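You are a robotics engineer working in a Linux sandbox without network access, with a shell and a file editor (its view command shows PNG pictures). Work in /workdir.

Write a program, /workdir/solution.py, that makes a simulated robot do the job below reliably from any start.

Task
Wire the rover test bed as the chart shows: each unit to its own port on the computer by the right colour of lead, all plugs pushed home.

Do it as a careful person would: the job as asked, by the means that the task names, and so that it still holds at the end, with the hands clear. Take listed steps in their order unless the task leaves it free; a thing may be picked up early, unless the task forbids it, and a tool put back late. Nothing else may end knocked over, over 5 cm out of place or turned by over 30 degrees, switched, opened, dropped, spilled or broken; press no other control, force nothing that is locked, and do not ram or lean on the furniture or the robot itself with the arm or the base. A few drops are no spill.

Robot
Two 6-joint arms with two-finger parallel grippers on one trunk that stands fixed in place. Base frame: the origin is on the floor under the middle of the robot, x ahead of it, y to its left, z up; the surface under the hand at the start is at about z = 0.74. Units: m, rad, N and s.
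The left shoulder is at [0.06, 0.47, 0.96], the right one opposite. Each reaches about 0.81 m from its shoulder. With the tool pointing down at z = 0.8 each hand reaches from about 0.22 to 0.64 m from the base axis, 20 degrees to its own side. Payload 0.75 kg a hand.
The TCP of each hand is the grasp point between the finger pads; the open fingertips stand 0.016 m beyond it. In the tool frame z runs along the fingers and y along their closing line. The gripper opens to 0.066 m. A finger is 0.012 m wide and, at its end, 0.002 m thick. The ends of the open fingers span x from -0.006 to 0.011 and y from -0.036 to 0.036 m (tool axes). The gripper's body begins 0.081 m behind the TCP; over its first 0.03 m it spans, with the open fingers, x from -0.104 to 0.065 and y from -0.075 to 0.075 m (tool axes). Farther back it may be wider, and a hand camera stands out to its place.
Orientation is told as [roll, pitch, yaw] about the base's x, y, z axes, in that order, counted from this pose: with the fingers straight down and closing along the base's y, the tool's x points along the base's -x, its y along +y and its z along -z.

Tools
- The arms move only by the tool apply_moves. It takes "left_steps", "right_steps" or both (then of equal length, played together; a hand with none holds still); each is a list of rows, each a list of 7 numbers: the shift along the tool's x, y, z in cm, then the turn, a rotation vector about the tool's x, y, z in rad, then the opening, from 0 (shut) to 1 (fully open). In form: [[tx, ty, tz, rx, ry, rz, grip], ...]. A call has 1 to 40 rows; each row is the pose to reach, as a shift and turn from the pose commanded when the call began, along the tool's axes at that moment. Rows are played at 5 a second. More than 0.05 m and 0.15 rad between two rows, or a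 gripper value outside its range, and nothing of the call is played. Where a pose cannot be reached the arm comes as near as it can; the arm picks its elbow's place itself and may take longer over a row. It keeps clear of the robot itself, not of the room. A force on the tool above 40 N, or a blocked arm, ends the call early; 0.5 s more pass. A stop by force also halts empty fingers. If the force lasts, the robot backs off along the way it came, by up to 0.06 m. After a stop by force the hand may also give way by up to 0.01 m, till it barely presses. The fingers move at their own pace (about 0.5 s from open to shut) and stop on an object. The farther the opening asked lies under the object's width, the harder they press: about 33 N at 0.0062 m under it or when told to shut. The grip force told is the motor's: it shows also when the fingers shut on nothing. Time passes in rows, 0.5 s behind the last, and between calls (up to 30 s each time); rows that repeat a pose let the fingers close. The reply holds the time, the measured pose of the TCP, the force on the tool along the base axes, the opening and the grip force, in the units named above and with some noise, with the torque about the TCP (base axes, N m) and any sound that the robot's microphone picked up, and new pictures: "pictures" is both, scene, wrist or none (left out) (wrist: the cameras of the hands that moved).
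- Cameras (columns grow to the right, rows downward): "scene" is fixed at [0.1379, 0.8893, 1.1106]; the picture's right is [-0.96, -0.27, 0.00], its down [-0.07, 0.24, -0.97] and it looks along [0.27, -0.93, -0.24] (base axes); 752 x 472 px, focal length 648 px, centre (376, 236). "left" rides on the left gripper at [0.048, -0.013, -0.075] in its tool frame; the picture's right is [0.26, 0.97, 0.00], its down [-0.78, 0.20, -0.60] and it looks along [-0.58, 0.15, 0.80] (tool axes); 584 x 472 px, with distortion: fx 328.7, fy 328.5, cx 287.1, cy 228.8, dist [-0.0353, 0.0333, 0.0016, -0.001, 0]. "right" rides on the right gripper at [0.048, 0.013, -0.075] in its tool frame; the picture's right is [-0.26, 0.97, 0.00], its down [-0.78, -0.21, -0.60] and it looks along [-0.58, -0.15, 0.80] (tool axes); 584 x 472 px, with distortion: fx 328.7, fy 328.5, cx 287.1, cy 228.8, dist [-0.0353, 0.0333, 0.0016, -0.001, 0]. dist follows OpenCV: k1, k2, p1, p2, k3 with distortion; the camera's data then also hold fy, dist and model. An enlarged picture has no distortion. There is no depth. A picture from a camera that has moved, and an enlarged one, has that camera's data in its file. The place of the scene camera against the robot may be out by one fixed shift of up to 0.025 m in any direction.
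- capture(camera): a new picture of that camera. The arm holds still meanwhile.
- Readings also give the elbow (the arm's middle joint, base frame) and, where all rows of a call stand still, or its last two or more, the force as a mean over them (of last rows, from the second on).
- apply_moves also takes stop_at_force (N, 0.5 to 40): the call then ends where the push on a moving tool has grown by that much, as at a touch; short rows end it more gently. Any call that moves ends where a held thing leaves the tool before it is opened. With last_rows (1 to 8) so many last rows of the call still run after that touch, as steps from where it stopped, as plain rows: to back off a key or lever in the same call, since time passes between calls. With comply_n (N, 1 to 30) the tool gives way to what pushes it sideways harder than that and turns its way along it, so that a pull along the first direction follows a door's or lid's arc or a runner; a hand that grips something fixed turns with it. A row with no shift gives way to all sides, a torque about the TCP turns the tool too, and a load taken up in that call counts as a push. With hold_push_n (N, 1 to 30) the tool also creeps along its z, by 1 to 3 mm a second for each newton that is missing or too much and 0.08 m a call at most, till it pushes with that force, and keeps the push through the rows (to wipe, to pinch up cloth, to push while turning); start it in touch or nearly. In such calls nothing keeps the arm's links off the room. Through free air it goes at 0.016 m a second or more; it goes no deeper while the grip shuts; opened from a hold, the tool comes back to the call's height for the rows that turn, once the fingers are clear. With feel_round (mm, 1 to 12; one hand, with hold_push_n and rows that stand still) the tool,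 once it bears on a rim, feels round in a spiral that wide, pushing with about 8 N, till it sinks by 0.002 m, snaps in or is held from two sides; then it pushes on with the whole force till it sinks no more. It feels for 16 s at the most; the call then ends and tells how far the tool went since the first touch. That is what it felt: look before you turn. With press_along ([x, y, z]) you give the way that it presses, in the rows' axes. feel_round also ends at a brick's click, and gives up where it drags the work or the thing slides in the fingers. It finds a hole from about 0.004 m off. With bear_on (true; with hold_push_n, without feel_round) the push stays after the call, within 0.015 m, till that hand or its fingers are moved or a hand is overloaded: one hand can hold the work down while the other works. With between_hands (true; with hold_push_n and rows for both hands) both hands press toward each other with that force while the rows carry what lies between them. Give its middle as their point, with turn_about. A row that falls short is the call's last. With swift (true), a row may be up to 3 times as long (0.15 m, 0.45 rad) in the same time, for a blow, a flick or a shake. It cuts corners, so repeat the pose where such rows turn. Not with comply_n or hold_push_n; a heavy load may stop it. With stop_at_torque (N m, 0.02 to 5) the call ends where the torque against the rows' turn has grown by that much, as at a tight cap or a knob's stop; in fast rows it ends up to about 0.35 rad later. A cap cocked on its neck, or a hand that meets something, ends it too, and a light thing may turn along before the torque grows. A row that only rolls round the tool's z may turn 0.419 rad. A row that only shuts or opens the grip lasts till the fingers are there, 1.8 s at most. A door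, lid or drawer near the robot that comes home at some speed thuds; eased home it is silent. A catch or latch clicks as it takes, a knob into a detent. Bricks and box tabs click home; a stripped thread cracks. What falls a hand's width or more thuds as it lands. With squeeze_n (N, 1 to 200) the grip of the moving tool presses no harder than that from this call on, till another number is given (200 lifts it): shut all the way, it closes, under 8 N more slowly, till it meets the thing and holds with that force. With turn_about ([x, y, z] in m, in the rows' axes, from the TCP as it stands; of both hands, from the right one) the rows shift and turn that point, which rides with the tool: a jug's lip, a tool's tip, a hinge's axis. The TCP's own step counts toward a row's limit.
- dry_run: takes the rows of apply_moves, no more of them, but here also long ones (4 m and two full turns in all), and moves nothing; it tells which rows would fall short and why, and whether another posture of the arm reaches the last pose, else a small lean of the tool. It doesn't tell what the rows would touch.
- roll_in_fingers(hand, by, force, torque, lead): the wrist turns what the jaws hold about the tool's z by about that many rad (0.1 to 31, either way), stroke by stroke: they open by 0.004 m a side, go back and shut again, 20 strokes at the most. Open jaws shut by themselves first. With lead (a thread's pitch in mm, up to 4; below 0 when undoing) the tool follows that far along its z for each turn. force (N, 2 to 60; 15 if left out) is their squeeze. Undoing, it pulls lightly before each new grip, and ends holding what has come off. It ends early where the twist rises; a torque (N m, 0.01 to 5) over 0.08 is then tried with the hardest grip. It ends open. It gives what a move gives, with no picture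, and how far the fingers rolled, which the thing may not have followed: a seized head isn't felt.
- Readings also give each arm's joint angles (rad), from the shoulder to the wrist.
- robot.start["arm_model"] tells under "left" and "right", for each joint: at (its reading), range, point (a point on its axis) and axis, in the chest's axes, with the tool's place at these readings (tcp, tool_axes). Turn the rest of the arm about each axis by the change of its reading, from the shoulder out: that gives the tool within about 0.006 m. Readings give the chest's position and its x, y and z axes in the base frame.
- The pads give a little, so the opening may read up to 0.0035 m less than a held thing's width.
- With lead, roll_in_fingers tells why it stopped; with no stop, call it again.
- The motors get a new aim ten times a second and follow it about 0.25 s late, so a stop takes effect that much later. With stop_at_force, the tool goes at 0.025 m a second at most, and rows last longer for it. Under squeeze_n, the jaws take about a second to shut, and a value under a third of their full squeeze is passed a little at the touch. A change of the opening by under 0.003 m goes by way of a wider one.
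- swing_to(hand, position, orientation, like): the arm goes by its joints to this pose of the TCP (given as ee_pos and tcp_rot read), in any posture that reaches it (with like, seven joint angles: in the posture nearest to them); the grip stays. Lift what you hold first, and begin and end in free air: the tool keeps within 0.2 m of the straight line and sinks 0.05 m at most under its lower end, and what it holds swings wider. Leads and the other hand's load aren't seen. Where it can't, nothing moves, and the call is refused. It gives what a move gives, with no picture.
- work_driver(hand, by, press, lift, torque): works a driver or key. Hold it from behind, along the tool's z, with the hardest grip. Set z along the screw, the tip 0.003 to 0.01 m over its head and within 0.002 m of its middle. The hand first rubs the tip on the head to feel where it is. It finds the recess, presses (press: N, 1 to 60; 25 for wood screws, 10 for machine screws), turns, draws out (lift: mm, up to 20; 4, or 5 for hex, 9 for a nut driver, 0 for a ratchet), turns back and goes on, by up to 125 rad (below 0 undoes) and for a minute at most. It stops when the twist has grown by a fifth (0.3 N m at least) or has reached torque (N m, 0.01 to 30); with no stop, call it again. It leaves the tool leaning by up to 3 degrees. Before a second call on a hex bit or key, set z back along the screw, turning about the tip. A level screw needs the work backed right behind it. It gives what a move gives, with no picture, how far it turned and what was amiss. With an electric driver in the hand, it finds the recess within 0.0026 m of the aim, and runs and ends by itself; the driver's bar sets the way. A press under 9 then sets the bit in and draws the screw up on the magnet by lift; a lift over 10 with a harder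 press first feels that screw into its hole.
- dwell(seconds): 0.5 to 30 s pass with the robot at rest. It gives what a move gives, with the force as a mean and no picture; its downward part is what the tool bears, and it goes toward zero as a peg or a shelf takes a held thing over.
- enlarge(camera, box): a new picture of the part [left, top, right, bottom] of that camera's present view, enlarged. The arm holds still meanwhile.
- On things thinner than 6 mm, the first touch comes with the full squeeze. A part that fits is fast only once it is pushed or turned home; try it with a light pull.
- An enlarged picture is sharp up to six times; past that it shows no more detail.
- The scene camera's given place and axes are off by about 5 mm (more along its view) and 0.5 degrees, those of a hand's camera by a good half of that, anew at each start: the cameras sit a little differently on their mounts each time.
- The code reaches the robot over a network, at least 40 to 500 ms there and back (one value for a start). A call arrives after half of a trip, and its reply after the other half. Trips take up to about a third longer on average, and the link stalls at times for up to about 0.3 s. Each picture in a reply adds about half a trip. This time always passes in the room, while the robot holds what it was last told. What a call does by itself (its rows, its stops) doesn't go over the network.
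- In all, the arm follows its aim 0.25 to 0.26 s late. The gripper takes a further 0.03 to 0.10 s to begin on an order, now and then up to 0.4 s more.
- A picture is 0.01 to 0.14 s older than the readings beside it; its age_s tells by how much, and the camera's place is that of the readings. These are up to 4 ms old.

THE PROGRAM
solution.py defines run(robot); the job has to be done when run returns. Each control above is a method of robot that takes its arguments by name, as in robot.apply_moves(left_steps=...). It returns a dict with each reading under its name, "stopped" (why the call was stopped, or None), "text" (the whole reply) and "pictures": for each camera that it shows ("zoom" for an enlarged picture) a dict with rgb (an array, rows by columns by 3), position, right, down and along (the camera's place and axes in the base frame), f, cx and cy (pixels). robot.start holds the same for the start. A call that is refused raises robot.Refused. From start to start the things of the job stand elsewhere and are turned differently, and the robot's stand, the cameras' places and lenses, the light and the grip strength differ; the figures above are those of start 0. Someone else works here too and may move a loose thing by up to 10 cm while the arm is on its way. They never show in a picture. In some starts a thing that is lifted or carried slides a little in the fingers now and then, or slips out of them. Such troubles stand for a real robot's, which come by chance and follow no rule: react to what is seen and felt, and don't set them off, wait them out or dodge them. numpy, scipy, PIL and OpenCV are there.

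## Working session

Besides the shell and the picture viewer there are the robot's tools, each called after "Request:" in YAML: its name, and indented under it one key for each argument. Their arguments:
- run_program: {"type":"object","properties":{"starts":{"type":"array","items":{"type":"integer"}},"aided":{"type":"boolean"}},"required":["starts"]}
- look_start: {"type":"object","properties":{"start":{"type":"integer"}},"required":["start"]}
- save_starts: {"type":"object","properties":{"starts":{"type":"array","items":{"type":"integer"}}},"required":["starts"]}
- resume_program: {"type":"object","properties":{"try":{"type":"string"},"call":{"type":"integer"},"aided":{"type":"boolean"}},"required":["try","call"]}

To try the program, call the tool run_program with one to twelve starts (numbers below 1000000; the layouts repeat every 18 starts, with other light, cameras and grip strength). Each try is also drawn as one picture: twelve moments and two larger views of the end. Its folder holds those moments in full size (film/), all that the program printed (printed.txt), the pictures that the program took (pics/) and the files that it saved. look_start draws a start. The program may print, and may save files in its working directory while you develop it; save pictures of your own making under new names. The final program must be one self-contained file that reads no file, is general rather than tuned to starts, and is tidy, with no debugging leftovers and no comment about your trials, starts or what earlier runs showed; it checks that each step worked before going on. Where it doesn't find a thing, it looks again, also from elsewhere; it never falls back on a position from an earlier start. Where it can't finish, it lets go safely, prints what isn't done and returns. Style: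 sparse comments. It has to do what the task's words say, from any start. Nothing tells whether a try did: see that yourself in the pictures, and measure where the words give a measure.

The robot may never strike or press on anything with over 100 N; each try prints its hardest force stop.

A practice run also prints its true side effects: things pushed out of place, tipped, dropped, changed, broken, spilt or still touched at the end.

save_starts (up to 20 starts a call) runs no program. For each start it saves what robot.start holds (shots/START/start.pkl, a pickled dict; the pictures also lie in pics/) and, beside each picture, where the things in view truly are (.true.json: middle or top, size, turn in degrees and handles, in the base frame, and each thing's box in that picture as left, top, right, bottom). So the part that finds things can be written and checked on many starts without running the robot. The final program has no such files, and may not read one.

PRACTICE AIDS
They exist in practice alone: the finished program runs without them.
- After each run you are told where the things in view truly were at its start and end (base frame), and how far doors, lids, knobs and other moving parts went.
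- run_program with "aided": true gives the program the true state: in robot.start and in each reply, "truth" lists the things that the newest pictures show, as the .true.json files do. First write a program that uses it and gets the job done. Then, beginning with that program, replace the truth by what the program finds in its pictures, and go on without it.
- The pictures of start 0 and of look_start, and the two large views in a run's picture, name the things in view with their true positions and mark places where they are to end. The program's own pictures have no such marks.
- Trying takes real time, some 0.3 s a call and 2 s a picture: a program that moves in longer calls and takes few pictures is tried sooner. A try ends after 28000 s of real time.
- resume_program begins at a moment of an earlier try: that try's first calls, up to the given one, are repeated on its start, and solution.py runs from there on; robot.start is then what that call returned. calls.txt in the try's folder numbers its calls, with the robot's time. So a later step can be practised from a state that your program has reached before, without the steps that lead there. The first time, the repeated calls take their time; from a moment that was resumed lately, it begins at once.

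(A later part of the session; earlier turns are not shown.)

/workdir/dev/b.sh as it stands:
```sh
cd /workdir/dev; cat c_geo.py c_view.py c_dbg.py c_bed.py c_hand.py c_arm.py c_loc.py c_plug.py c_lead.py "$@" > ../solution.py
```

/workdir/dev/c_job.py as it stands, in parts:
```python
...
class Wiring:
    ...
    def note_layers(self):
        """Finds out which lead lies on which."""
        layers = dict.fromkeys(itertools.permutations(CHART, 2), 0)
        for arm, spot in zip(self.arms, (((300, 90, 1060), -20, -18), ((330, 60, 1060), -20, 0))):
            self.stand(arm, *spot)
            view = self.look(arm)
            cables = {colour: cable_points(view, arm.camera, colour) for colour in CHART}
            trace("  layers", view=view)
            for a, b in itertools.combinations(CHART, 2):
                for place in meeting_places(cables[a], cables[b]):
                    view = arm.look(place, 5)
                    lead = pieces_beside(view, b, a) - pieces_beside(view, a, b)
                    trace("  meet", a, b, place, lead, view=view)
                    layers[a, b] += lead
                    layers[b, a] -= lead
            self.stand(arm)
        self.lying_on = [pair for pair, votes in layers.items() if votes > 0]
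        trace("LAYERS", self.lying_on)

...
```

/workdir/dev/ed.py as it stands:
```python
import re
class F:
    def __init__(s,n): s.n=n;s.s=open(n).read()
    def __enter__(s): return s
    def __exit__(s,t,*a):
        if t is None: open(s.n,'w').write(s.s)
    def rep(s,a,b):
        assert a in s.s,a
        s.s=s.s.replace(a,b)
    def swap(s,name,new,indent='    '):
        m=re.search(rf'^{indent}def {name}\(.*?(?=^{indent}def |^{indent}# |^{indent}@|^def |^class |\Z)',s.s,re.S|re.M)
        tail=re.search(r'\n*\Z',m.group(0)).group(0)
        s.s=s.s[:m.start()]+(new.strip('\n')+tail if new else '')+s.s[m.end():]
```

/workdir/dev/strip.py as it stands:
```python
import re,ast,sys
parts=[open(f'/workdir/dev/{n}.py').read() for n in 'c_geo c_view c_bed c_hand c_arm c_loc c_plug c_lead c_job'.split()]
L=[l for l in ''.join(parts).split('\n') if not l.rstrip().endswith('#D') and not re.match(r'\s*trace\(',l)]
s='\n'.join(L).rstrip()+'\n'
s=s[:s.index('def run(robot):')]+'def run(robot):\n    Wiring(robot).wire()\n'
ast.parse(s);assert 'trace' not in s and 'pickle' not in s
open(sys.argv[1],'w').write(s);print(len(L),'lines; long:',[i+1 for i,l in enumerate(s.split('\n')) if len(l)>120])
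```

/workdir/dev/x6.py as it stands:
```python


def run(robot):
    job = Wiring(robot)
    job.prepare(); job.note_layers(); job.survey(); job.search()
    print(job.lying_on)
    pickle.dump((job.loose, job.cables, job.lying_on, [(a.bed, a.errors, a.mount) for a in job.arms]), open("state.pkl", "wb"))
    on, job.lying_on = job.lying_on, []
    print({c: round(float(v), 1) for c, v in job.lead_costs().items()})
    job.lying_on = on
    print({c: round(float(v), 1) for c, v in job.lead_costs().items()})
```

```bash
cd /workdir/dev; cat > /tmp/e4.py <<'E'
import sys; sys.path.insert(0,'.')
from ed import F
with F('c_job.py') as f:
    f.rep("(((300, 90, 1060), -20, -18), ((330, 60, 1060), -20, 0))","(((290, 100, 1040), -20, -16), ((325, 70, 1045), -20, 0))")
E
python3 /tmp/e4.py; cd ..; sh dev/b.sh c_job.py x6.py; cat runs/038_start*/printed.txt
```

```text
[('blue', 'yellow'), ('blue', 'green')]
{'red': 30.8, 'blue': 30.2, 'yellow': 28.3, 'green': 34.5}
{'red': 30.8, 'blue': 30.2, 'yellow': 34.3, 'green': 42.4}
[('yellow', 'blue'), ('green', 'blue')]
{'red': 29.2, 'blue': 30.8, 'yellow': 26.7, 'green': 45.5}
{'red': 35.2, 'blue': 42.8, 'yellow': 32.7, 'green': 45.5}
[('red', 'yellow')]
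{'red': 41.8, 'blue': 41.4, 'yellow': 25.0, 'green': 43.0}
{'red': 41.8, 'blue': 47.4, 'yellow': 31.0, 'green': 49.0}
```

Request:
run_program:
  starts: [18,126,26,27,2]
  aided: true

```text
start 18: the program ran to its end; ended at 50 s after 30 calls; force stops 0; side effects: none; picture: runs/045_start18/film.png
truly, at the start (base frame, m): blue lead middle [0.254, -0.024, 0.746]; blue plug middle [0.343, 0.059, 0.747], turned -80.0 degrees; blue plug middle [0.367, -0.069, 0.747], turned -79.0 degrees; red lead middle [0.314, 0.267, 0.743]; red plug middle [0.426, 0.31, 0.747], turned -102.0 degrees; red plug middle [0.399, 0.183, 0.747], turned -102.0 degrees; green lead middle [0.324, -0.081, 0.743]; green plug middle [0.431, -0.028, 0.747], turned -97.0 degrees; green plug middle [0.416, -0.157, 0.747], turned -97.0 degrees; yellow lead middle [0.261, 0.072, 0.743]; yellow plug middle [0.358, 0.142, 0.747], turned -87.0 degrees; yellow plug middle [0.364, 0.012, 0.747], turned -87.0 degrees; wiring chart middle [0.733, 0.111, 0.873], turned -93.0 degrees
truly, at the end (base frame, m): blue lead middle [0.254, -0.024, 0.746]; blue plug middle [0.343, 0.059, 0.747], turned -80.0 degrees; blue plug middle [0.367, -0.069, 0.747], turned -79.0 degrees; red lead middle [0.314, 0.267, 0.743]; red plug middle [0.426, 0.31, 0.747], turned -102.0 degrees; red plug middle [0.399, 0.183, 0.747], turned -102.0 degrees; green lead middle [0.324, -0.081, 0.743]; green plug middle [0.431, -0.028, 0.747], turned -97.0 degrees; green plug middle [0.416, -0.157, 0.747], turned -97.0 degrees; yellow lead middle [0.261, 0.072, 0.743]; yellow plug middle [0.358, 0.142, 0.747], turned -87.0 degrees; yellow plug middle [0.364, 0.012, 0.747], turned -87.0 degrees
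[('blue', 'yellow'), ('blue', 'green')]
{'red': 30.7, 'blue': 30.0, 'yellow': 28.2, 'green': 34.5}
{'red': 30.7, 'blue': 30.0, 'yellow': 34.2, 'green': 42.3}

start 126: the program ran to its end; ended at 53 s after 30 calls; force stops 0; side effects: none; picture: runs/045_start126/film.png
truly, at the start (base frame, m): blue lead middle [0.254, -0.024, 0.746]; blue plug middle [0.343, 0.059, 0.747], turned -80.0 degrees; blue plug middle [0.367, -0.069, 0.747], turned -79.0 degrees; red lead middle [0.314, 0.267, 0.743]; red plug middle [0.426, 0.31, 0.747], turned -102.0 degrees; red plug middle [0.399, 0.183, 0.747], turned -102.0 degrees; green lead middle [0.324, -0.081, 0.743]; green plug middle [0.431, -0.028, 0.747], turned -97.0 degrees; green plug middle [0.416, -0.157, 0.747], turned -97.0 degrees; yellow lead middle [0.261, 0.072, 0.743]; yellow plug middle [0.358, 0.142, 0.747], turned -87.0 degrees; yellow plug middle [0.364, 0.012, 0.747], turned -87.0 degrees; wiring chart middle [0.733, 0.111, 0.873], turned -93.0 degrees
truly, at the end (base frame, m): blue lead middle [0.254, -0.024, 0.746]; blue plug middle [0.343, 0.059, 0.747], turned -80.0 degrees; blue plug middle [0.367, -0.069, 0.747], turned -79.0 degrees; red lead middle [0.314, 0.267, 0.743]; red plug middle [0.426, 0.31, 0.747], turned -102.0 degrees; red plug middle [0.399, 0.183, 0.747], turned -102.0 degrees; green lead middle [0.324, -0.081, 0.743]; green plug middle [0.431, -0.028, 0.747], turned -97.0 degrees; green plug middle [0.416, -0.157, 0.747], turned -97.0 degrees; yellow lead middle [0.261, 0.072, 0.743]; yellow plug middle [0.358, 0.142, 0.747], turned -87.0 degrees; yellow plug middle [0.364, 0.012, 0.747], turned -87.0 degrees
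[('blue', 'yellow'), ('blue', 'green')]
{'red': 30.8, 'blue': 30.1, 'yellow': 28.3, 'green': 34.5}
{'red': 30.8, 'blue': 30.1, 'yellow': 34.3, 'green': 42.4}

start 26: the program ran to its end; ended at 51 s after 39 calls; force stops 0; side effects: none; picture: runs/045_start26/film.png
truly, at the start (base frame, m): blue lead middle [0.372, -0.136, 0.743]; blue plug middle [0.448, -0.064, 0.747], turned -71.0 degrees; blue plug middle [0.491, -0.187, 0.747], turned -71.0 degrees; red lead middle [0.261, 0.133, 0.743]; red plug middle [0.338, 0.224, 0.747], turned -73.0 degrees; red plug middle [0.376, 0.099, 0.747], turned -74.0 degrees; green lead middle [0.317, -0.15, 0.744]; green plug middle [0.438, -0.126, 0.747], turned -114.0 degrees; green plug middle [0.384, -0.245, 0.747], turned -114.0 degrees; yellow lead middle [0.265, 0.003, 0.743]; yellow plug middle [0.379, 0.042, 0.747], turned -104.0 degrees; yellow plug middle [0.347, -0.084, 0.747], turned -104.0 degrees
truly, at the end (base frame, m): blue lead middle [0.372, -0.136, 0.743]; blue plug middle [0.448, -0.064, 0.747], turned -71.0 degrees; blue plug middle [0.491, -0.187, 0.747], turned -71.0 degrees; red lead middle [0.261, 0.133, 0.743]; red plug middle [0.338, 0.224, 0.747], turned -73.0 degrees; red plug middle [0.376, 0.099, 0.747], turned -74.0 degrees; green lead middle [0.317, -0.15, 0.744]; green plug middle [0.438, -0.126, 0.747], turned -114.0 degrees; green plug middle [0.384, -0.245, 0.747], turned -114.0 degrees; yellow lead middle [0.265, 0.003, 0.743]; yellow plug middle [0.379, 0.042, 0.747], turned -104.0 degrees; yellow plug middle [0.347, -0.084, 0.747], turned -104.0 degrees
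[('yellow', 'blue'), ('green', 'blue')]
{'red': 29.2, 'blue': 30.9, 'yellow': 26.7, 'green': 45.5}
{'red': 35.2, 'blue': 42.9, 'yellow': 32.7, 'green': 45.5}

start 27: the program ran to its end; ended at 45 s after 35 calls; force stops 0; side effects: none; picture: runs/045_start27/film.png
truly, at the start (base frame, m): blue lead middle [0.336, -0.146, 0.743]; blue plug middle [0.427, -0.066, 0.747], turned -81.0 degrees; blue plug middle [0.447, -0.194, 0.747], turned -81.0 degrees; red lead middle [0.387, 0.144, 0.744]; red plug middle [0.446, 0.246, 0.747], turned -67.0 degrees; red plug middle [0.511, 0.124, 0.747], turned -68.0 degrees; green lead middle [0.426, -0.44, 0.743]; green plug middle [0.471, -0.329, 0.747], turned -55.0 degrees; green plug middle [0.545, -0.436, 0.747], turned -55.0 degrees; yellow lead middle [0.351, 0.145, 0.743]; yellow plug middle [0.457, 0.193, 0.747], turned -99.0 degrees; yellow plug middle [0.443, 0.064, 0.747], turned -99.0 degrees
truly, at the end (base frame, m): blue lead middle [0.336, -0.146, 0.743]; blue plug middle [0.427, -0.066, 0.747], turned -81.0 degrees; blue plug middle [0.447, -0.194, 0.747], turned -81.0 degrees; red lead middle [0.387, 0.144, 0.744]; red plug middle [0.446, 0.246, 0.747], turned -67.0 degrees; red plug middle [0.511, 0.124, 0.747], turned -68.0 degrees; green lead middle [0.426, -0.44, 0.743]; green plug middle [0.471, -0.329, 0.747], turned -55.0 degrees; green plug middle [0.545, -0.436, 0.747], turned -55.0 degrees; yellow lead middle [0.351, 0.145, 0.743]; yellow plug middle [0.457, 0.193, 0.747], turned -99.0 degrees; yellow plug middle [0.443, 0.064, 0.747], turned -99.0 degrees
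[('red', 'yellow')]
{'red': 41.8, 'blue': 41.4, 'yellow': 25.0, 'green': 43.0}
{'red': 41.8, 'blue': 47.4, 'yellow': 31.0, 'green': 49.0}

start 2: the program ran to its end; ended at 44 s after 30 calls; force stops 0; side effects: none; picture: runs/045_start2/film.png
truly, at the start (base frame, m): blue lead middle [0.281, -0.103, 0.743]; blue plug middle [0.398, -0.073, 0.747], turned -108.0 degrees; blue plug middle [0.358, -0.197, 0.747], turned -108.0 degrees; red lead middle [0.341, 0.311, 0.743]; red plug middle [0.457, 0.343, 0.747], turned -108.0 degrees; red plug middle [0.417, 0.219, 0.747], turned -108.0 degrees; green lead middle [0.344, -0.332, 0.743]; green plug middle [0.461, -0.315, 0.747], turned -115.0 degrees; green plug middle [0.408, -0.433, 0.747], turned -115.0 degrees; yellow lead middle [0.275, 0.071, 0.743]; yellow plug middle [0.353, 0.162, 0.747], turned -73.0 degrees; yellow plug middle [0.39, 0.038, 0.747], turned -73.0 degrees; wiring chart middle [0.737, -0.012, 0.873], turned -84.0 degrees
truly, at the end (base frame, m): blue lead middle [0.281, -0.103, 0.743]; blue plug middle [0.398, -0.073, 0.747], turned -108.0 degrees; blue plug middle [0.358, -0.197, 0.747], turned -108.0 degrees; red lead middle [0.341, 0.311, 0.743]; red plug middle [0.457, 0.343, 0.747], turned -108.0 degrees; red plug middle [0.417, 0.219, 0.747], turned -108.0 degrees; green lead middle [0.344, -0.332, 0.743]; green plug middle [0.461, -0.315, 0.747], turned -115.0 degrees; green plug middle [0.408, -0.433, 0.747], turned -115.0 degrees; yellow lead middle [0.275, 0.071, 0.743]; yellow plug middle [0.353, 0.162, 0.747], turned -73.0 degrees; yellow plug middle [0.39, 0.038, 0.747], turned -73.0 degrees
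[]
{'red': 43.7, 'blue': 25.9, 'yellow': 25.7, 'green': 43.7}
{'red': 43.7, 'blue': 25.9, 'yellow': 25.7, 'green': 43.7}
```

```bash
cd /workdir; for s in 198 216 234 252; do grep -m1 order runs/041_start$s/log.txt; done; python3 dev/strip.py /workdir/solution.py; cp solution.py dev/old046.py; grep -n -e trace -e pickle -e 'open(' -e '#D' -e STRESS solution.py; diff dev/old042.py solution.py
```

```text
 order {'red': 30.8, 'blue': 30.1, 'yellow': 34.3, 'green': 42.4} b-19>180:0.2 r228>295:0.0 r98>23:0.0 y-68>-180:0.0
 order {'red': 30.7, 'blue': 30.0, 'yellow': 34.2, 'green': 42.4} b-19>180:0.2 r98>23:0.0 r227>295:0.0 y-67>-180:0.0
 order {'red': 30.8, 'blue': 30.1, 'yellow': 34.3, 'green': 42.4} b-19>180:0.2 r228>295:0.0 r98>23:0.0 y-67>-180:0.0
 order {'red': 30.6, 'blue': 30.0, 'yellow': 34.1, 'green': 42.3} b-19>180:0.2 r98>23:0.0 r227>295:0.0 y-67>-180:0.0
1879 lines; long: []
85c85
<     """A picture without distortion."""
---
>     """A picture without distortion; cast is roughly the colour that its camera gives to grey things."""
87c87
<     def __init__(self, picture):
---
>     def __init__(self, picture, cast=None):
102c102,103
<         plain = dots.min(1) * (dots.min(1) > 0.68 * dots.max(1))
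---
>         even = dots / (np.median(dots[dots.sum(1) >= np.median(dots.sum(1))], 0) if cast is None else cast)
>         plain = even.min(1) * (even.min(1) > 0.68 * even.max(1))
104c105,106
<         self.tone = self.rgb / self.white
---
>         tone = self.rgb / self.white
>         self.tone = np.where(self.rgb > 248, tone.max(2, keepdims=True), tone)
677c679
<             view = View(self.robot.capture(camera=self.side)["pictures"][self.side])
---
>             picture = self.robot.capture(camera=self.side)["pictures"][self.side]
682,683c684,685
<             view = View(self.robot.enlarge(camera=self.side, box=box)["pictures"]["zoom"])
<         return self.mask_fingers(view)
---
>             picture = self.robot.enlarge(camera=self.side, box=box)["pictures"]["zoom"]
>         return self.mask_fingers(View(picture, self.lens.white))
1122a1125,1128
>     def open_sockets(self):
>         """The free sockets that have not been given up."""
>         return [socket for socket in SOCKETS if socket not in self.plugged and self.failures[socket] < MAX_FAILURES]
> 
1180c1186
<         for arm, spot in zip(self.arms, (((300, 90, 1060), -20, -18), ((330, 60, 1060), -20, 0))):
---
>         for arm, spot in zip(self.arms, (((290, 100, 1040), -20, -16), ((325, 70, 1045), -20, 0))):
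1449,1450c1455
<         pairs = [(plug, socket) for colour in CHART for socket in self.free_sockets(colour)
<                  for plug in self.loose[colour] if self.failures[socket] < MAX_FAILURES]
---
>         pairs = [(plug, socket) for socket in self.open_sockets() for plug in self.loose[socket.colour]]
1831c1836
<         for socket in [socket for socket in SOCKETS if socket not in self.plugged]:
---
>         for socket in self.open_sockets():
```

Request:
run_program:
  starts: [377,540,542,543,547,548,549,552,555,556,557,541]

```text
start 377: the program ran to its end; ended at 549 s after 350 calls; force stops 0; side effects: none; picture: runs/046_start377/film.png
truly, at the start (base frame, m): blue lead middle [0.32, -0.132, 0.743]; blue plug middle [0.412, -0.054, 0.747], turned -82.0 degrees; blue plug middle [0.431, -0.183, 0.747], turned -82.0 degrees; red lead middle [0.388, 0.199, 0.743]; red plug middle [0.506, 0.211, 0.747], turned -117.0 degrees; red plug middle [0.448, 0.095, 0.747], turned -118.0 degrees; green lead middle [0.381, -0.29, 0.743]; green plug middle [0.5, -0.3, 0.747], turned -128.0 degrees; green plug middle [0.421, -0.402, 0.747], turned -128.0 degrees; yellow lead middle [0.319, 0.096, 0.744]; yellow plug middle [0.413, 0.171, 0.747], turned -84.0 degrees; yellow plug middle [0.425, 0.041, 0.747], turned -85.0 degrees; wiring chart middle [0.76, 0.063, 0.873], turned -90.0 degrees
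truly, at the end (base frame, m): blue lead middle [0.424, 0.103, 0.756]; blue plug middle [0.522, 0.16, 0.779], turned -90.0 degrees; blue plug middle [0.522, 0.049, 0.78], turned -90.0 degrees; red lead middle [0.447, 0.138, 0.77]; red plug middle [0.521, 0.275, 0.78], turned -90.0 degrees; red plug middle [0.521, 0.003, 0.78], turned -91.0 degrees; green lead middle [0.447, -0.179, 0.771]; green plug middle [0.52, -0.044, 0.78], turned -89.0 degrees; green plug middle [0.521, -0.315, 0.78], turned -90.0 degrees; yellow lead middle [0.422, -0.143, 0.76]; yellow plug middle [0.521, -0.089, 0.78], turned -90.0 degrees; yellow plug middle [0.521, -0.2, 0.78], turned -90.0 degrees
A step did not work: the yellow plug is not seen well.
All eight plugs are home.

start 540: the program ran to its end; ended at 425 s after 323 calls; force stops 0; side effects: none; picture: runs/046_start540/film.png
truly, at the start (base frame, m): blue lead middle [0.254, -0.024, 0.746]; blue plug middle [0.343, 0.059, 0.747], turned -80.0 degrees; blue plug middle [0.367, -0.069, 0.747], turned -79.0 degrees; red lead middle [0.314, 0.267, 0.743]; red plug middle [0.426, 0.31, 0.747], turned -102.0 degrees; red plug middle [0.399, 0.183, 0.747], turned -102.0 degrees; green lead middle [0.324, -0.081, 0.743]; green plug middle [0.431, -0.028, 0.747], turned -97.0 degrees; green plug middle [0.416, -0.157, 0.747], turned -97.0 degrees; yellow lead middle [0.261, 0.072, 0.743]; yellow plug middle [0.358, 0.142, 0.747], turned -87.0 degrees; yellow plug middle [0.364, 0.012, 0.747], turned -87.0 degrees
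truly, at the end (base frame, m): blue lead middle [0.372, 0.203, 0.761]; blue plug middle [0.472, 0.26, 0.78], turned -90.0 degrees; blue plug middle [0.472, 0.149, 0.78], turned -90.0 degrees; red lead middle [0.398, 0.239, 0.768]; red plug middle [0.471, 0.375, 0.78], turned -90.0 degrees; red plug middle [0.47, 0.103, 0.781], turned -91.0 degrees; green lead middle [0.399, -0.079, 0.766]; green plug middle [0.47, 0.057, 0.781], turned -90.0 degrees; green plug middle [0.471, -0.215, 0.78], turned -90.0 degrees; yellow lead middle [0.372, -0.045, 0.761]; yellow plug middle [0.471, 0.011, 0.78], turned -90.0 degrees; yellow plug middle [0.471, -0.1, 0.78], turned -90.0 degrees
All eight plugs are home.

start 542: the program ran to its end; ended at 534 s after 330 calls; force stops 0; side effects: none; picture: runs/046_start542/film.png
truly, at the start (base frame, m): blue lead middle [0.281, -0.103, 0.743]; blue plug middle [0.398, -0.073, 0.747], turned -108.0 degrees; blue plug middle [0.358, -0.197, 0.747], turned -108.0 degrees; red lead middle [0.341, 0.311, 0.743]; red plug middle [0.457, 0.343, 0.747], turned -108.0 degrees; red plug middle [0.417, 0.219, 0.747], turned -108.0 degrees; green lead middle [0.344, -0.332, 0.743]; green plug middle [0.461, -0.315, 0.747], turned -115.0 degrees; green plug middle [0.408, -0.433, 0.747], turned -115.0 degrees; yellow lead middle [0.275, 0.071, 0.743]; yellow plug middle [0.353, 0.162, 0.747], turned -73.0 degrees; yellow plug middle [0.39, 0.038, 0.747], turned -73.0 degrees
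truly, at the end (base frame, m): blue lead middle [0.372, 0.103, 0.761]; blue plug middle [0.472, 0.16, 0.78], turned -90.0 degrees; blue plug middle [0.472, 0.049, 0.781], turned -90.0 degrees; red lead middle [0.398, 0.139, 0.766]; red plug middle [0.47, 0.275, 0.78], turned -90.0 degrees; red plug middle [0.471, 0.003, 0.78], turned -90.0 degrees; green lead middle [0.397, -0.179, 0.771]; green plug middle [0.47, -0.043, 0.78], turned -89.0 degrees; green plug middle [0.47, -0.315, 0.78], turned -90.0 degrees; yellow lead middle [0.372, -0.145, 0.76]; yellow plug middle [0.471, -0.089, 0.78], turned -89.0 degrees; yellow plug middle [0.471, -0.2, 0.78], turned -90.0 degrees
All eight plugs are home.

start 543: the program ran to its end; ended at 617 s after 412 calls; force stops 0; side effects: none; picture: runs/046_start543/film.png
truly, at the start (base frame, m): blue lead middle [0.357, 0.023, 0.743]; blue plug middle [0.455, 0.093, 0.747], turned -87.0 degrees; blue plug middle [0.462, -0.037, 0.747], turned -87.0 degrees; red lead middle [0.266, 0.374, 0.743]; red plug middle [0.344, 0.47, 0.747], turned -64.0 degrees; red plug middle [0.368, 0.365, 0.747], turned -57.0 degrees; green lead middle [0.25, -0.004, 0.742]; green plug middle [0.361, 0.04, 0.747], turned -102.0 degrees; green plug middle [0.335, -0.087, 0.747], turned -101.0 degrees; yellow lead middle [0.348, 0.252, 0.743]; yellow plug middle [0.461, 0.302, 0.747], turned -92.0 degrees; yellow plug middle [0.434, 0.179, 0.747], turned -96.0 degrees
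truly, at the end (base frame, m): blue lead middle [0.423, 0.245, 0.76]; blue plug middle [0.522, 0.31, 0.78], turned -89.0 degrees; blue plug middle [0.522, 0.199, 0.78], turned -90.0 degrees; red lead middle [0.447, 0.289, 0.77]; red plug middle [0.521, 0.425, 0.78], turned -90.0 degrees; red plug middle [0.521, 0.153, 0.78], turned -91.0 degrees; green lead middle [0.449, -0.027, 0.765]; green plug middle [0.52, 0.107, 0.78], turned -90.0 degrees; green plug middle [0.52, -0.165, 0.78], turned -92.0 degrees; yellow lead middle [0.422, 0.004, 0.761]; yellow plug middle [0.521, 0.061, 0.78], turned -90.0 degrees; yellow plug middle [0.52, -0.05, 0.78], turned -89.0 degrees
A step did not work: the plug has slipped out.
While letting go: the arm was stopped on its way.
A step did not work: the green plug is not seen well.
A step did not work: the green plug is not seen well.
The blue plug is not home in CAMERA on the camera.
All eight plugs are home.

start 547: the program ran to its end; ended at 650 s after 372 calls; force stops 0; side effects: none; picture: runs/046_start547/film.png
truly, at the start (base frame, m): blue lead middle [0.3, -0.064, 0.744]; blue plug middle [0.338, 0.06, 0.747], turned -48.0 degrees; blue plug middle [0.424, -0.069, 0.747], turned -57.0 degrees; red lead middle [0.364, 0.335, 0.743]; red plug middle [0.408, 0.446, 0.747], turned -54.0 degrees; red plug middle [0.483, 0.34, 0.747], turned -54.0 degrees; green lead middle [0.286, -0.067, 0.743]; green plug middle [0.399, -0.023, 0.747], turned -96.0 degrees; green plug middle [0.372, -0.147, 0.747], turned -101.0 degrees; yellow lead middle [0.346, 0.266, 0.744]; yellow plug middle [0.464, 0.279, 0.747], turned -117.0 degrees; yellow plug middle [0.408, 0.162, 0.747], turned -117.0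 degrees
truly, at the end (base frame, m): blue lead middle [0.422, 0.203, 0.76]; blue plug middle [0.522, 0.26, 0.78], turned -90.0 degrees; blue plug middle [0.522, 0.149, 0.78], turned -90.0 degrees; red lead middle [0.447, 0.239, 0.771]; red plug middle [0.521, 0.375, 0.78], turned -90.0 degrees; red plug middle [0.52, 0.104, 0.781], turned -91.0 degrees; green lead middle [0.447, -0.079, 0.771]; green plug middle [0.52, 0.057, 0.78], turned -88.0 degrees; green plug middle [0.521, -0.215, 0.78], turned -90.0 degrees; yellow lead middle [0.422, -0.044, 0.76]; yellow plug middle [0.521, 0.011, 0.78], turned -90.0 degrees; yellow plug middle [0.521, -0.1, 0.78], turned -90.0 degrees
A step did not work: another lead came up with the plug.
A step did not work: another lead came up with the plug.
All eight plugs are home.

start 548: the program ran to its end; ended at 535 s after 400 calls; force stops 0; side effects: none; picture: runs/046_start548/film.png
truly, at the start (base frame, m): blue lead middle [0.372, -0.136, 0.743]; blue plug middle [0.448, -0.064, 0.747], turned -71.0 degrees; blue plug middle [0.491, -0.187, 0.747], turned -71.0 degrees; red lead middle [0.261, 0.133, 0.743]; red plug middle [0.338, 0.224, 0.747], turned -73.0 degrees; red plug middle [0.376, 0.099, 0.747], turned -74.0 degrees; green lead middle [0.317, -0.15, 0.744]; green plug middle [0.438, -0.126, 0.747], turned -114.0 degrees; green plug middle [0.384, -0.245, 0.747], turned -114.0 degrees; yellow lead middle [0.265, 0.003, 0.743]; yellow plug middle [0.379, 0.042, 0.747], turned -104.0 degrees; yellow plug middle [0.347, -0.084, 0.747], turned -104.0 degrees
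truly, at the end (base frame, m): blue lead middle [0.428, 0.127, 0.761]; blue plug middle [0.522, 0.16, 0.78], turned -90.0 degrees; blue plug middle [0.522, 0.049, 0.78], turned -90.0 degrees; red lead middle [0.448, 0.139, 0.766]; red plug middle [0.521, 0.275, 0.78], turned -90.0 degrees; red plug middle [0.521, 0.003, 0.78], turned -90.0 degrees; green lead middle [0.449, -0.179, 0.768]; green plug middle [0.52, -0.044, 0.78], turned -89.0 degrees; green plug middle [0.52, -0.315, 0.78], turned -90.0 degrees; yellow lead middle [0.422, -0.142, 0.76]; yellow plug middle [0.521, -0.089, 0.78], turned -90.0 degrees; yellow plug middle [0.521, -0.2, 0.78], turned -90.0 degrees
A step did not work: another lead came up with the plug.
A step did not work: another lead came up with the plug.
A step did not work: another lead came up with the plug.
All eight plugs are home.

start 549: the program ran to its end; ended at 701 s after 493 calls; force stops 0; side effects: none; picture: runs/046_start549/film.png
truly, at the start (base frame, m): blue lead middle [0.336, -0.146, 0.743]; blue plug middle [0.427, -0.066, 0.747], turned -81.0 degrees; blue plug middle [0.447, -0.194, 0.747], turned -81.0 degrees; red lead middle [0.387, 0.144, 0.744]; red plug middle [0.446, 0.246, 0.747], turned -67.0 degrees; red plug middle [0.511, 0.124, 0.747], turned -68.0 degrees; green lead middle [0.426, -0.44, 0.743]; green plug middle [0.471, -0.329, 0.747], turned -55.0 degrees; green plug middle [0.545, -0.436, 0.747], turned -55.0 degrees; yellow lead middle [0.351, 0.145, 0.743]; yellow plug middle [0.457, 0.193, 0.747], turned -99.0 degrees; yellow plug middle [0.443, 0.064, 0.747], turned -99.0 degrees
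truly, at the end (base frame, m): blue lead middle [0.422, 0.103, 0.762]; blue plug middle [0.522, 0.16, 0.78], turned -90.0 degrees; blue plug middle [0.522, 0.049, 0.78], turned -90.0 degrees; red lead middle [0.448, 0.139, 0.766]; red plug middle [0.521, 0.275, 0.78], turned -90.0 degrees; red plug middle [0.521, 0.003, 0.78], turned -90.0 degrees; green lead middle [0.447, -0.179, 0.77]; green plug middle [0.52, -0.044, 0.78], turned -89.0 degrees; green plug middle [0.52, -0.315, 0.78], turned -90.0 degrees; yellow lead middle [0.422, -0.139, 0.759]; yellow plug middle [0.521, -0.089, 0.78], turned -90.0 degrees; yellow plug middle [0.521, -0.2, 0.78], turned -90.0 degrees
A step did not work: another lead came up with the plug.
A step did not work: another lead came up with the plug.
A step did not work: another lead came up with the plug.
A step did not work: another lead came up with the plug.
A step did not work: another lead came up with the plug.
All eight plugs are home.

start 552: the program ran to its end; ended at 473 s after 338 calls; force stops 0; side effects: none; picture: runs/046_start552/film.png
truly, at the start (base frame, m): blue lead middle [0.286, 0.058, 0.743]; blue plug middle [0.407, 0.052, 0.747], turned -125.0 degrees; blue plug middle [0.332, -0.054, 0.747], turned -125.0 degrees; red lead middle [0.349, 0.38, 0.743]; red plug middle [0.461, 0.422, 0.747], turned -102.0 degrees; red plug middle [0.434, 0.295, 0.747], turned -102.0 degrees; green lead middle [0.343, -0.132, 0.743]; green plug middle [0.459, -0.088, 0.747], turned -105.0 degrees; green plug middle [0.424, -0.213, 0.747], turned -105.0 degrees; yellow lead middle [0.259, 0.174, 0.744]; yellow plug middle [0.35, 0.252, 0.747], turned -80.0 degrees; yellow plug middle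 [0.368, 0.123, 0.747], turned -84.0 degrees
truly, at the end (base frame, m): blue lead middle [0.374, 0.191, 0.76]; blue plug middle [0.472, 0.26, 0.78], turned -90.0 degrees; blue plug middle [0.472, 0.149, 0.78], turned -89.0 degrees; red lead middle [0.398, 0.24, 0.764]; red plug middle [0.471, 0.375, 0.78], turned -90.0 degrees; red plug middle [0.471, 0.103, 0.78], turned -91.0 degrees; green lead middle [0.398, -0.08, 0.77]; green plug middle [0.47, 0.057, 0.781], turned -90.0 degrees; green plug middle [0.47, -0.215, 0.78], turned -90.0 degrees; yellow lead middle [0.375, -0.031, 0.759]; yellow plug middle [0.471, 0.011, 0.78], turned -90.0 degrees; yellow plug middle [0.471, -0.1, 0.78], turned -91.0 degrees
A step did not work: another lead came up with the plug.
All eight plugs are home.

start 555: the program ran to its end; ended at 514 s after 336 calls; force stops 0; side effects: none; picture: runs/046_start555/film.png
truly, at the start (base frame, m): blue lead middle [0.291, 0.051, 0.744]; blue plug middle [0.407, 0.086, 0.747], turned -106.0 degrees; blue plug middle [0.372, -0.04, 0.747], turned -105.0 degrees; red lead middle [0.403, 0.452, 0.743]; red plug middle [0.502, 0.521, 0.747], turned -88.0 degrees; red plug middle [0.506, 0.391, 0.747], turned -88.0 degrees; green lead middle [0.261, -0.057, 0.743]; green plug middle [0.349, 0.024, 0.747], turned -81.0 degrees; green plug middle [0.371, -0.105, 0.747], turned -81.0 degrees; yellow lead middle [0.348, 0.322, 0.743]; yellow plug middle [0.467, 0.331, 0.747], turned -119.0 degrees; yellow plug middle [0.404, 0.217, 0.747], turned -119.0 degrees
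truly, at the end (base frame, m): blue lead middle [0.422, 0.254, 0.76]; blue plug middle [0.522, 0.31, 0.78], turned -90.0 degrees; blue plug middle [0.522, 0.199, 0.78], turned -90.0 degrees; red lead middle [0.447, 0.289, 0.771]; red plug middle [0.521, 0.425, 0.78], turned -90.0 degrees; red plug middle [0.52, 0.153, 0.78], turned -90.0 degrees; green lead middle [0.448, -0.029, 0.771]; green plug middle [0.52, 0.107, 0.78], turned -89.0 degrees; green plug middle [0.521, -0.165, 0.78], turned -90.0 degrees; yellow lead middle [0.422, 0.006, 0.76]; yellow plug middle [0.521, 0.061, 0.78], turned -90.0 degrees; yellow plug middle [0.521, -0.05, 0.78], turned -90.0 degrees
All eight plugs are home.

start 556: the program ran to its end; ended at 608 s after 371 calls; force stops 0; side effects: none; picture: runs/046_start556/film.png
truly, at the start (base frame, m): blue lead middle [0.364, -0.125, 0.743]; blue plug middle [0.472, -0.07, 0.747], turned -95.0 degrees; blue plug middle [0.459, -0.199, 0.747], turned -95.0 degrees; red lead middle [0.237, 0.111, 0.741]; red plug middle [0.312, 0.206, 0.747], turned -73.0 degrees; red plug middle [0.354, 0.073, 0.749], turned -76.0 degrees; green lead middle [0.342, -0.343, 0.743]; green plug middle [0.433, -0.265, 0.747], turned -83.0 degrees; green plug middle [0.45, -0.394, 0.747], turned -83.0 degrees; yellow lead middle [0.303, 0.004, 0.743]; yellow plug middle [0.419, 0.036, 0.747], turned -109.0 degrees; yellow plug middle [0.377, -0.087, 0.747], turned -107.0 degrees
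truly, at the end (base frame, m): blue lead middle [0.422, 0.103, 0.761]; blue plug middle [0.522, 0.16, 0.78], turned -90.0 degrees; blue plug middle [0.523, 0.049, 0.78], turned -90.0 degrees; red lead middle [0.448, 0.139, 0.766]; red plug middle [0.521, 0.275, 0.78], turned -90.0 degrees; red plug middle [0.521, 0.003, 0.78], turned -90.0 degrees; green lead middle [0.448, -0.179, 0.771]; green plug middle [0.52, -0.043, 0.78], turned -89.0 degrees; green plug middle [0.52, -0.315, 0.78], turned -90.0 degrees; yellow lead middle [0.423, -0.138, 0.759]; yellow plug middle [0.521, -0.088, 0.78], turned -92.0 degrees; yellow plug middle [0.521, -0.2, 0.78], turned -91.0 degrees
All eight plugs are home.

start 557: the program ran to its end; ended at 389 s after 282 calls; force stops 0; side effects: none; picture: runs/046_start557/film.png
truly, at the start (base frame, m): blue lead middle [0.32, -0.132, 0.743]; blue plug middle [0.412, -0.054, 0.747], turned -82.0 degrees; blue plug middle [0.431, -0.183, 0.747], turned -82.0 degrees; red lead middle [0.388, 0.199, 0.743]; red plug middle [0.506, 0.211, 0.747], turned -117.0 degrees; red plug middle [0.448, 0.095, 0.747], turned -118.0 degrees; green lead middle [0.381, -0.29, 0.743]; green plug middle [0.5, -0.3, 0.747], turned -128.0 degrees; green plug middle [0.421, -0.402, 0.747], turned -128.0 degrees; yellow lead middle [0.319, 0.096, 0.744]; yellow plug middle [0.413, 0.171, 0.747], turned -84.0 degrees; yellow plug middle [0.425, 0.041, 0.747], turned -85.0 degrees
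truly, at the end (base frame, m): blue lead middle [0.422, 0.104, 0.762]; blue plug middle [0.522, 0.16, 0.78], turned -90.0 degrees; blue plug middle [0.522, 0.049, 0.781], turned -90.0 degrees; red lead middle [0.448, 0.139, 0.766]; red plug middle [0.521, 0.275, 0.78], turned -90.0 degrees; red plug middle [0.521, 0.003, 0.78], turned -90.0 degrees; green lead middle [0.447, -0.179, 0.771]; green plug middle [0.52, -0.043, 0.78], turned -89.0 degrees; green plug middle [0.52, -0.315, 0.78], turned -90.0 degrees; yellow lead middle [0.422, -0.144, 0.76]; yellow plug middle [0.521, -0.089, 0.78], turned -90.0 degrees; yellow plug middle [0.521, -0.2, 0.78], turned -90.0 degrees
All eight plugs are home.

start 541: the program ran to its end; ended at 453 s after 319 calls; force stops 0; side effects: none; picture: runs/046_start541/film.png
truly, at the start (base frame, m): blue lead middle [0.299, -0.107, 0.744]; blue plug middle [0.361, -0.003, 0.747], turned -61.0 degrees; blue plug middle [0.421, -0.119, 0.747], turned -65.0 degrees; red lead middle [0.305, 0.34, 0.743]; red plug middle [0.425, 0.344, 0.747], turned -121.0 degrees; red plug middle [0.358, 0.233, 0.747], turned -121.0 degrees; green lead middle [0.334, -0.118, 0.743]; green plug middle [0.441, -0.055, 0.747], turned -92.0 degrees; green plug middle [0.425, -0.187, 0.747], turned -88.0 degrees; yellow lead middle [0.334, 0.144, 0.743]; yellow plug middle [0.425, 0.23, 0.747], turned -83.0 degrees; yellow plug middle [0.44, 0.1, 0.747], turned -83.0 degrees
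truly, at the end (base frame, m): blue lead middle [0.422, 0.154, 0.761]; blue plug middle [0.522, 0.21, 0.78], turned -90.0 degrees; blue plug middle [0.522, 0.099, 0.781], turned -90.0 degrees; red lead middle [0.448, 0.19, 0.765]; red plug middle [0.521, 0.325, 0.78], turned -90.0 degrees; red plug middle [0.521, 0.053, 0.779], turned -91.0 degrees; green lead middle [0.446, -0.13, 0.771]; green plug middle [0.52, 0.006, 0.78], turned -86.0 degrees; green plug middle [0.52, -0.265, 0.781], turned -90.0 degrees; yellow lead middle [0.422, -0.104, 0.76]; yellow plug middle [0.521, -0.039, 0.78], turned -90.0 degrees; yellow plug middle [0.521, -0.15, 0.78], turned -90.0 degrees
All eight plugs are home.
```

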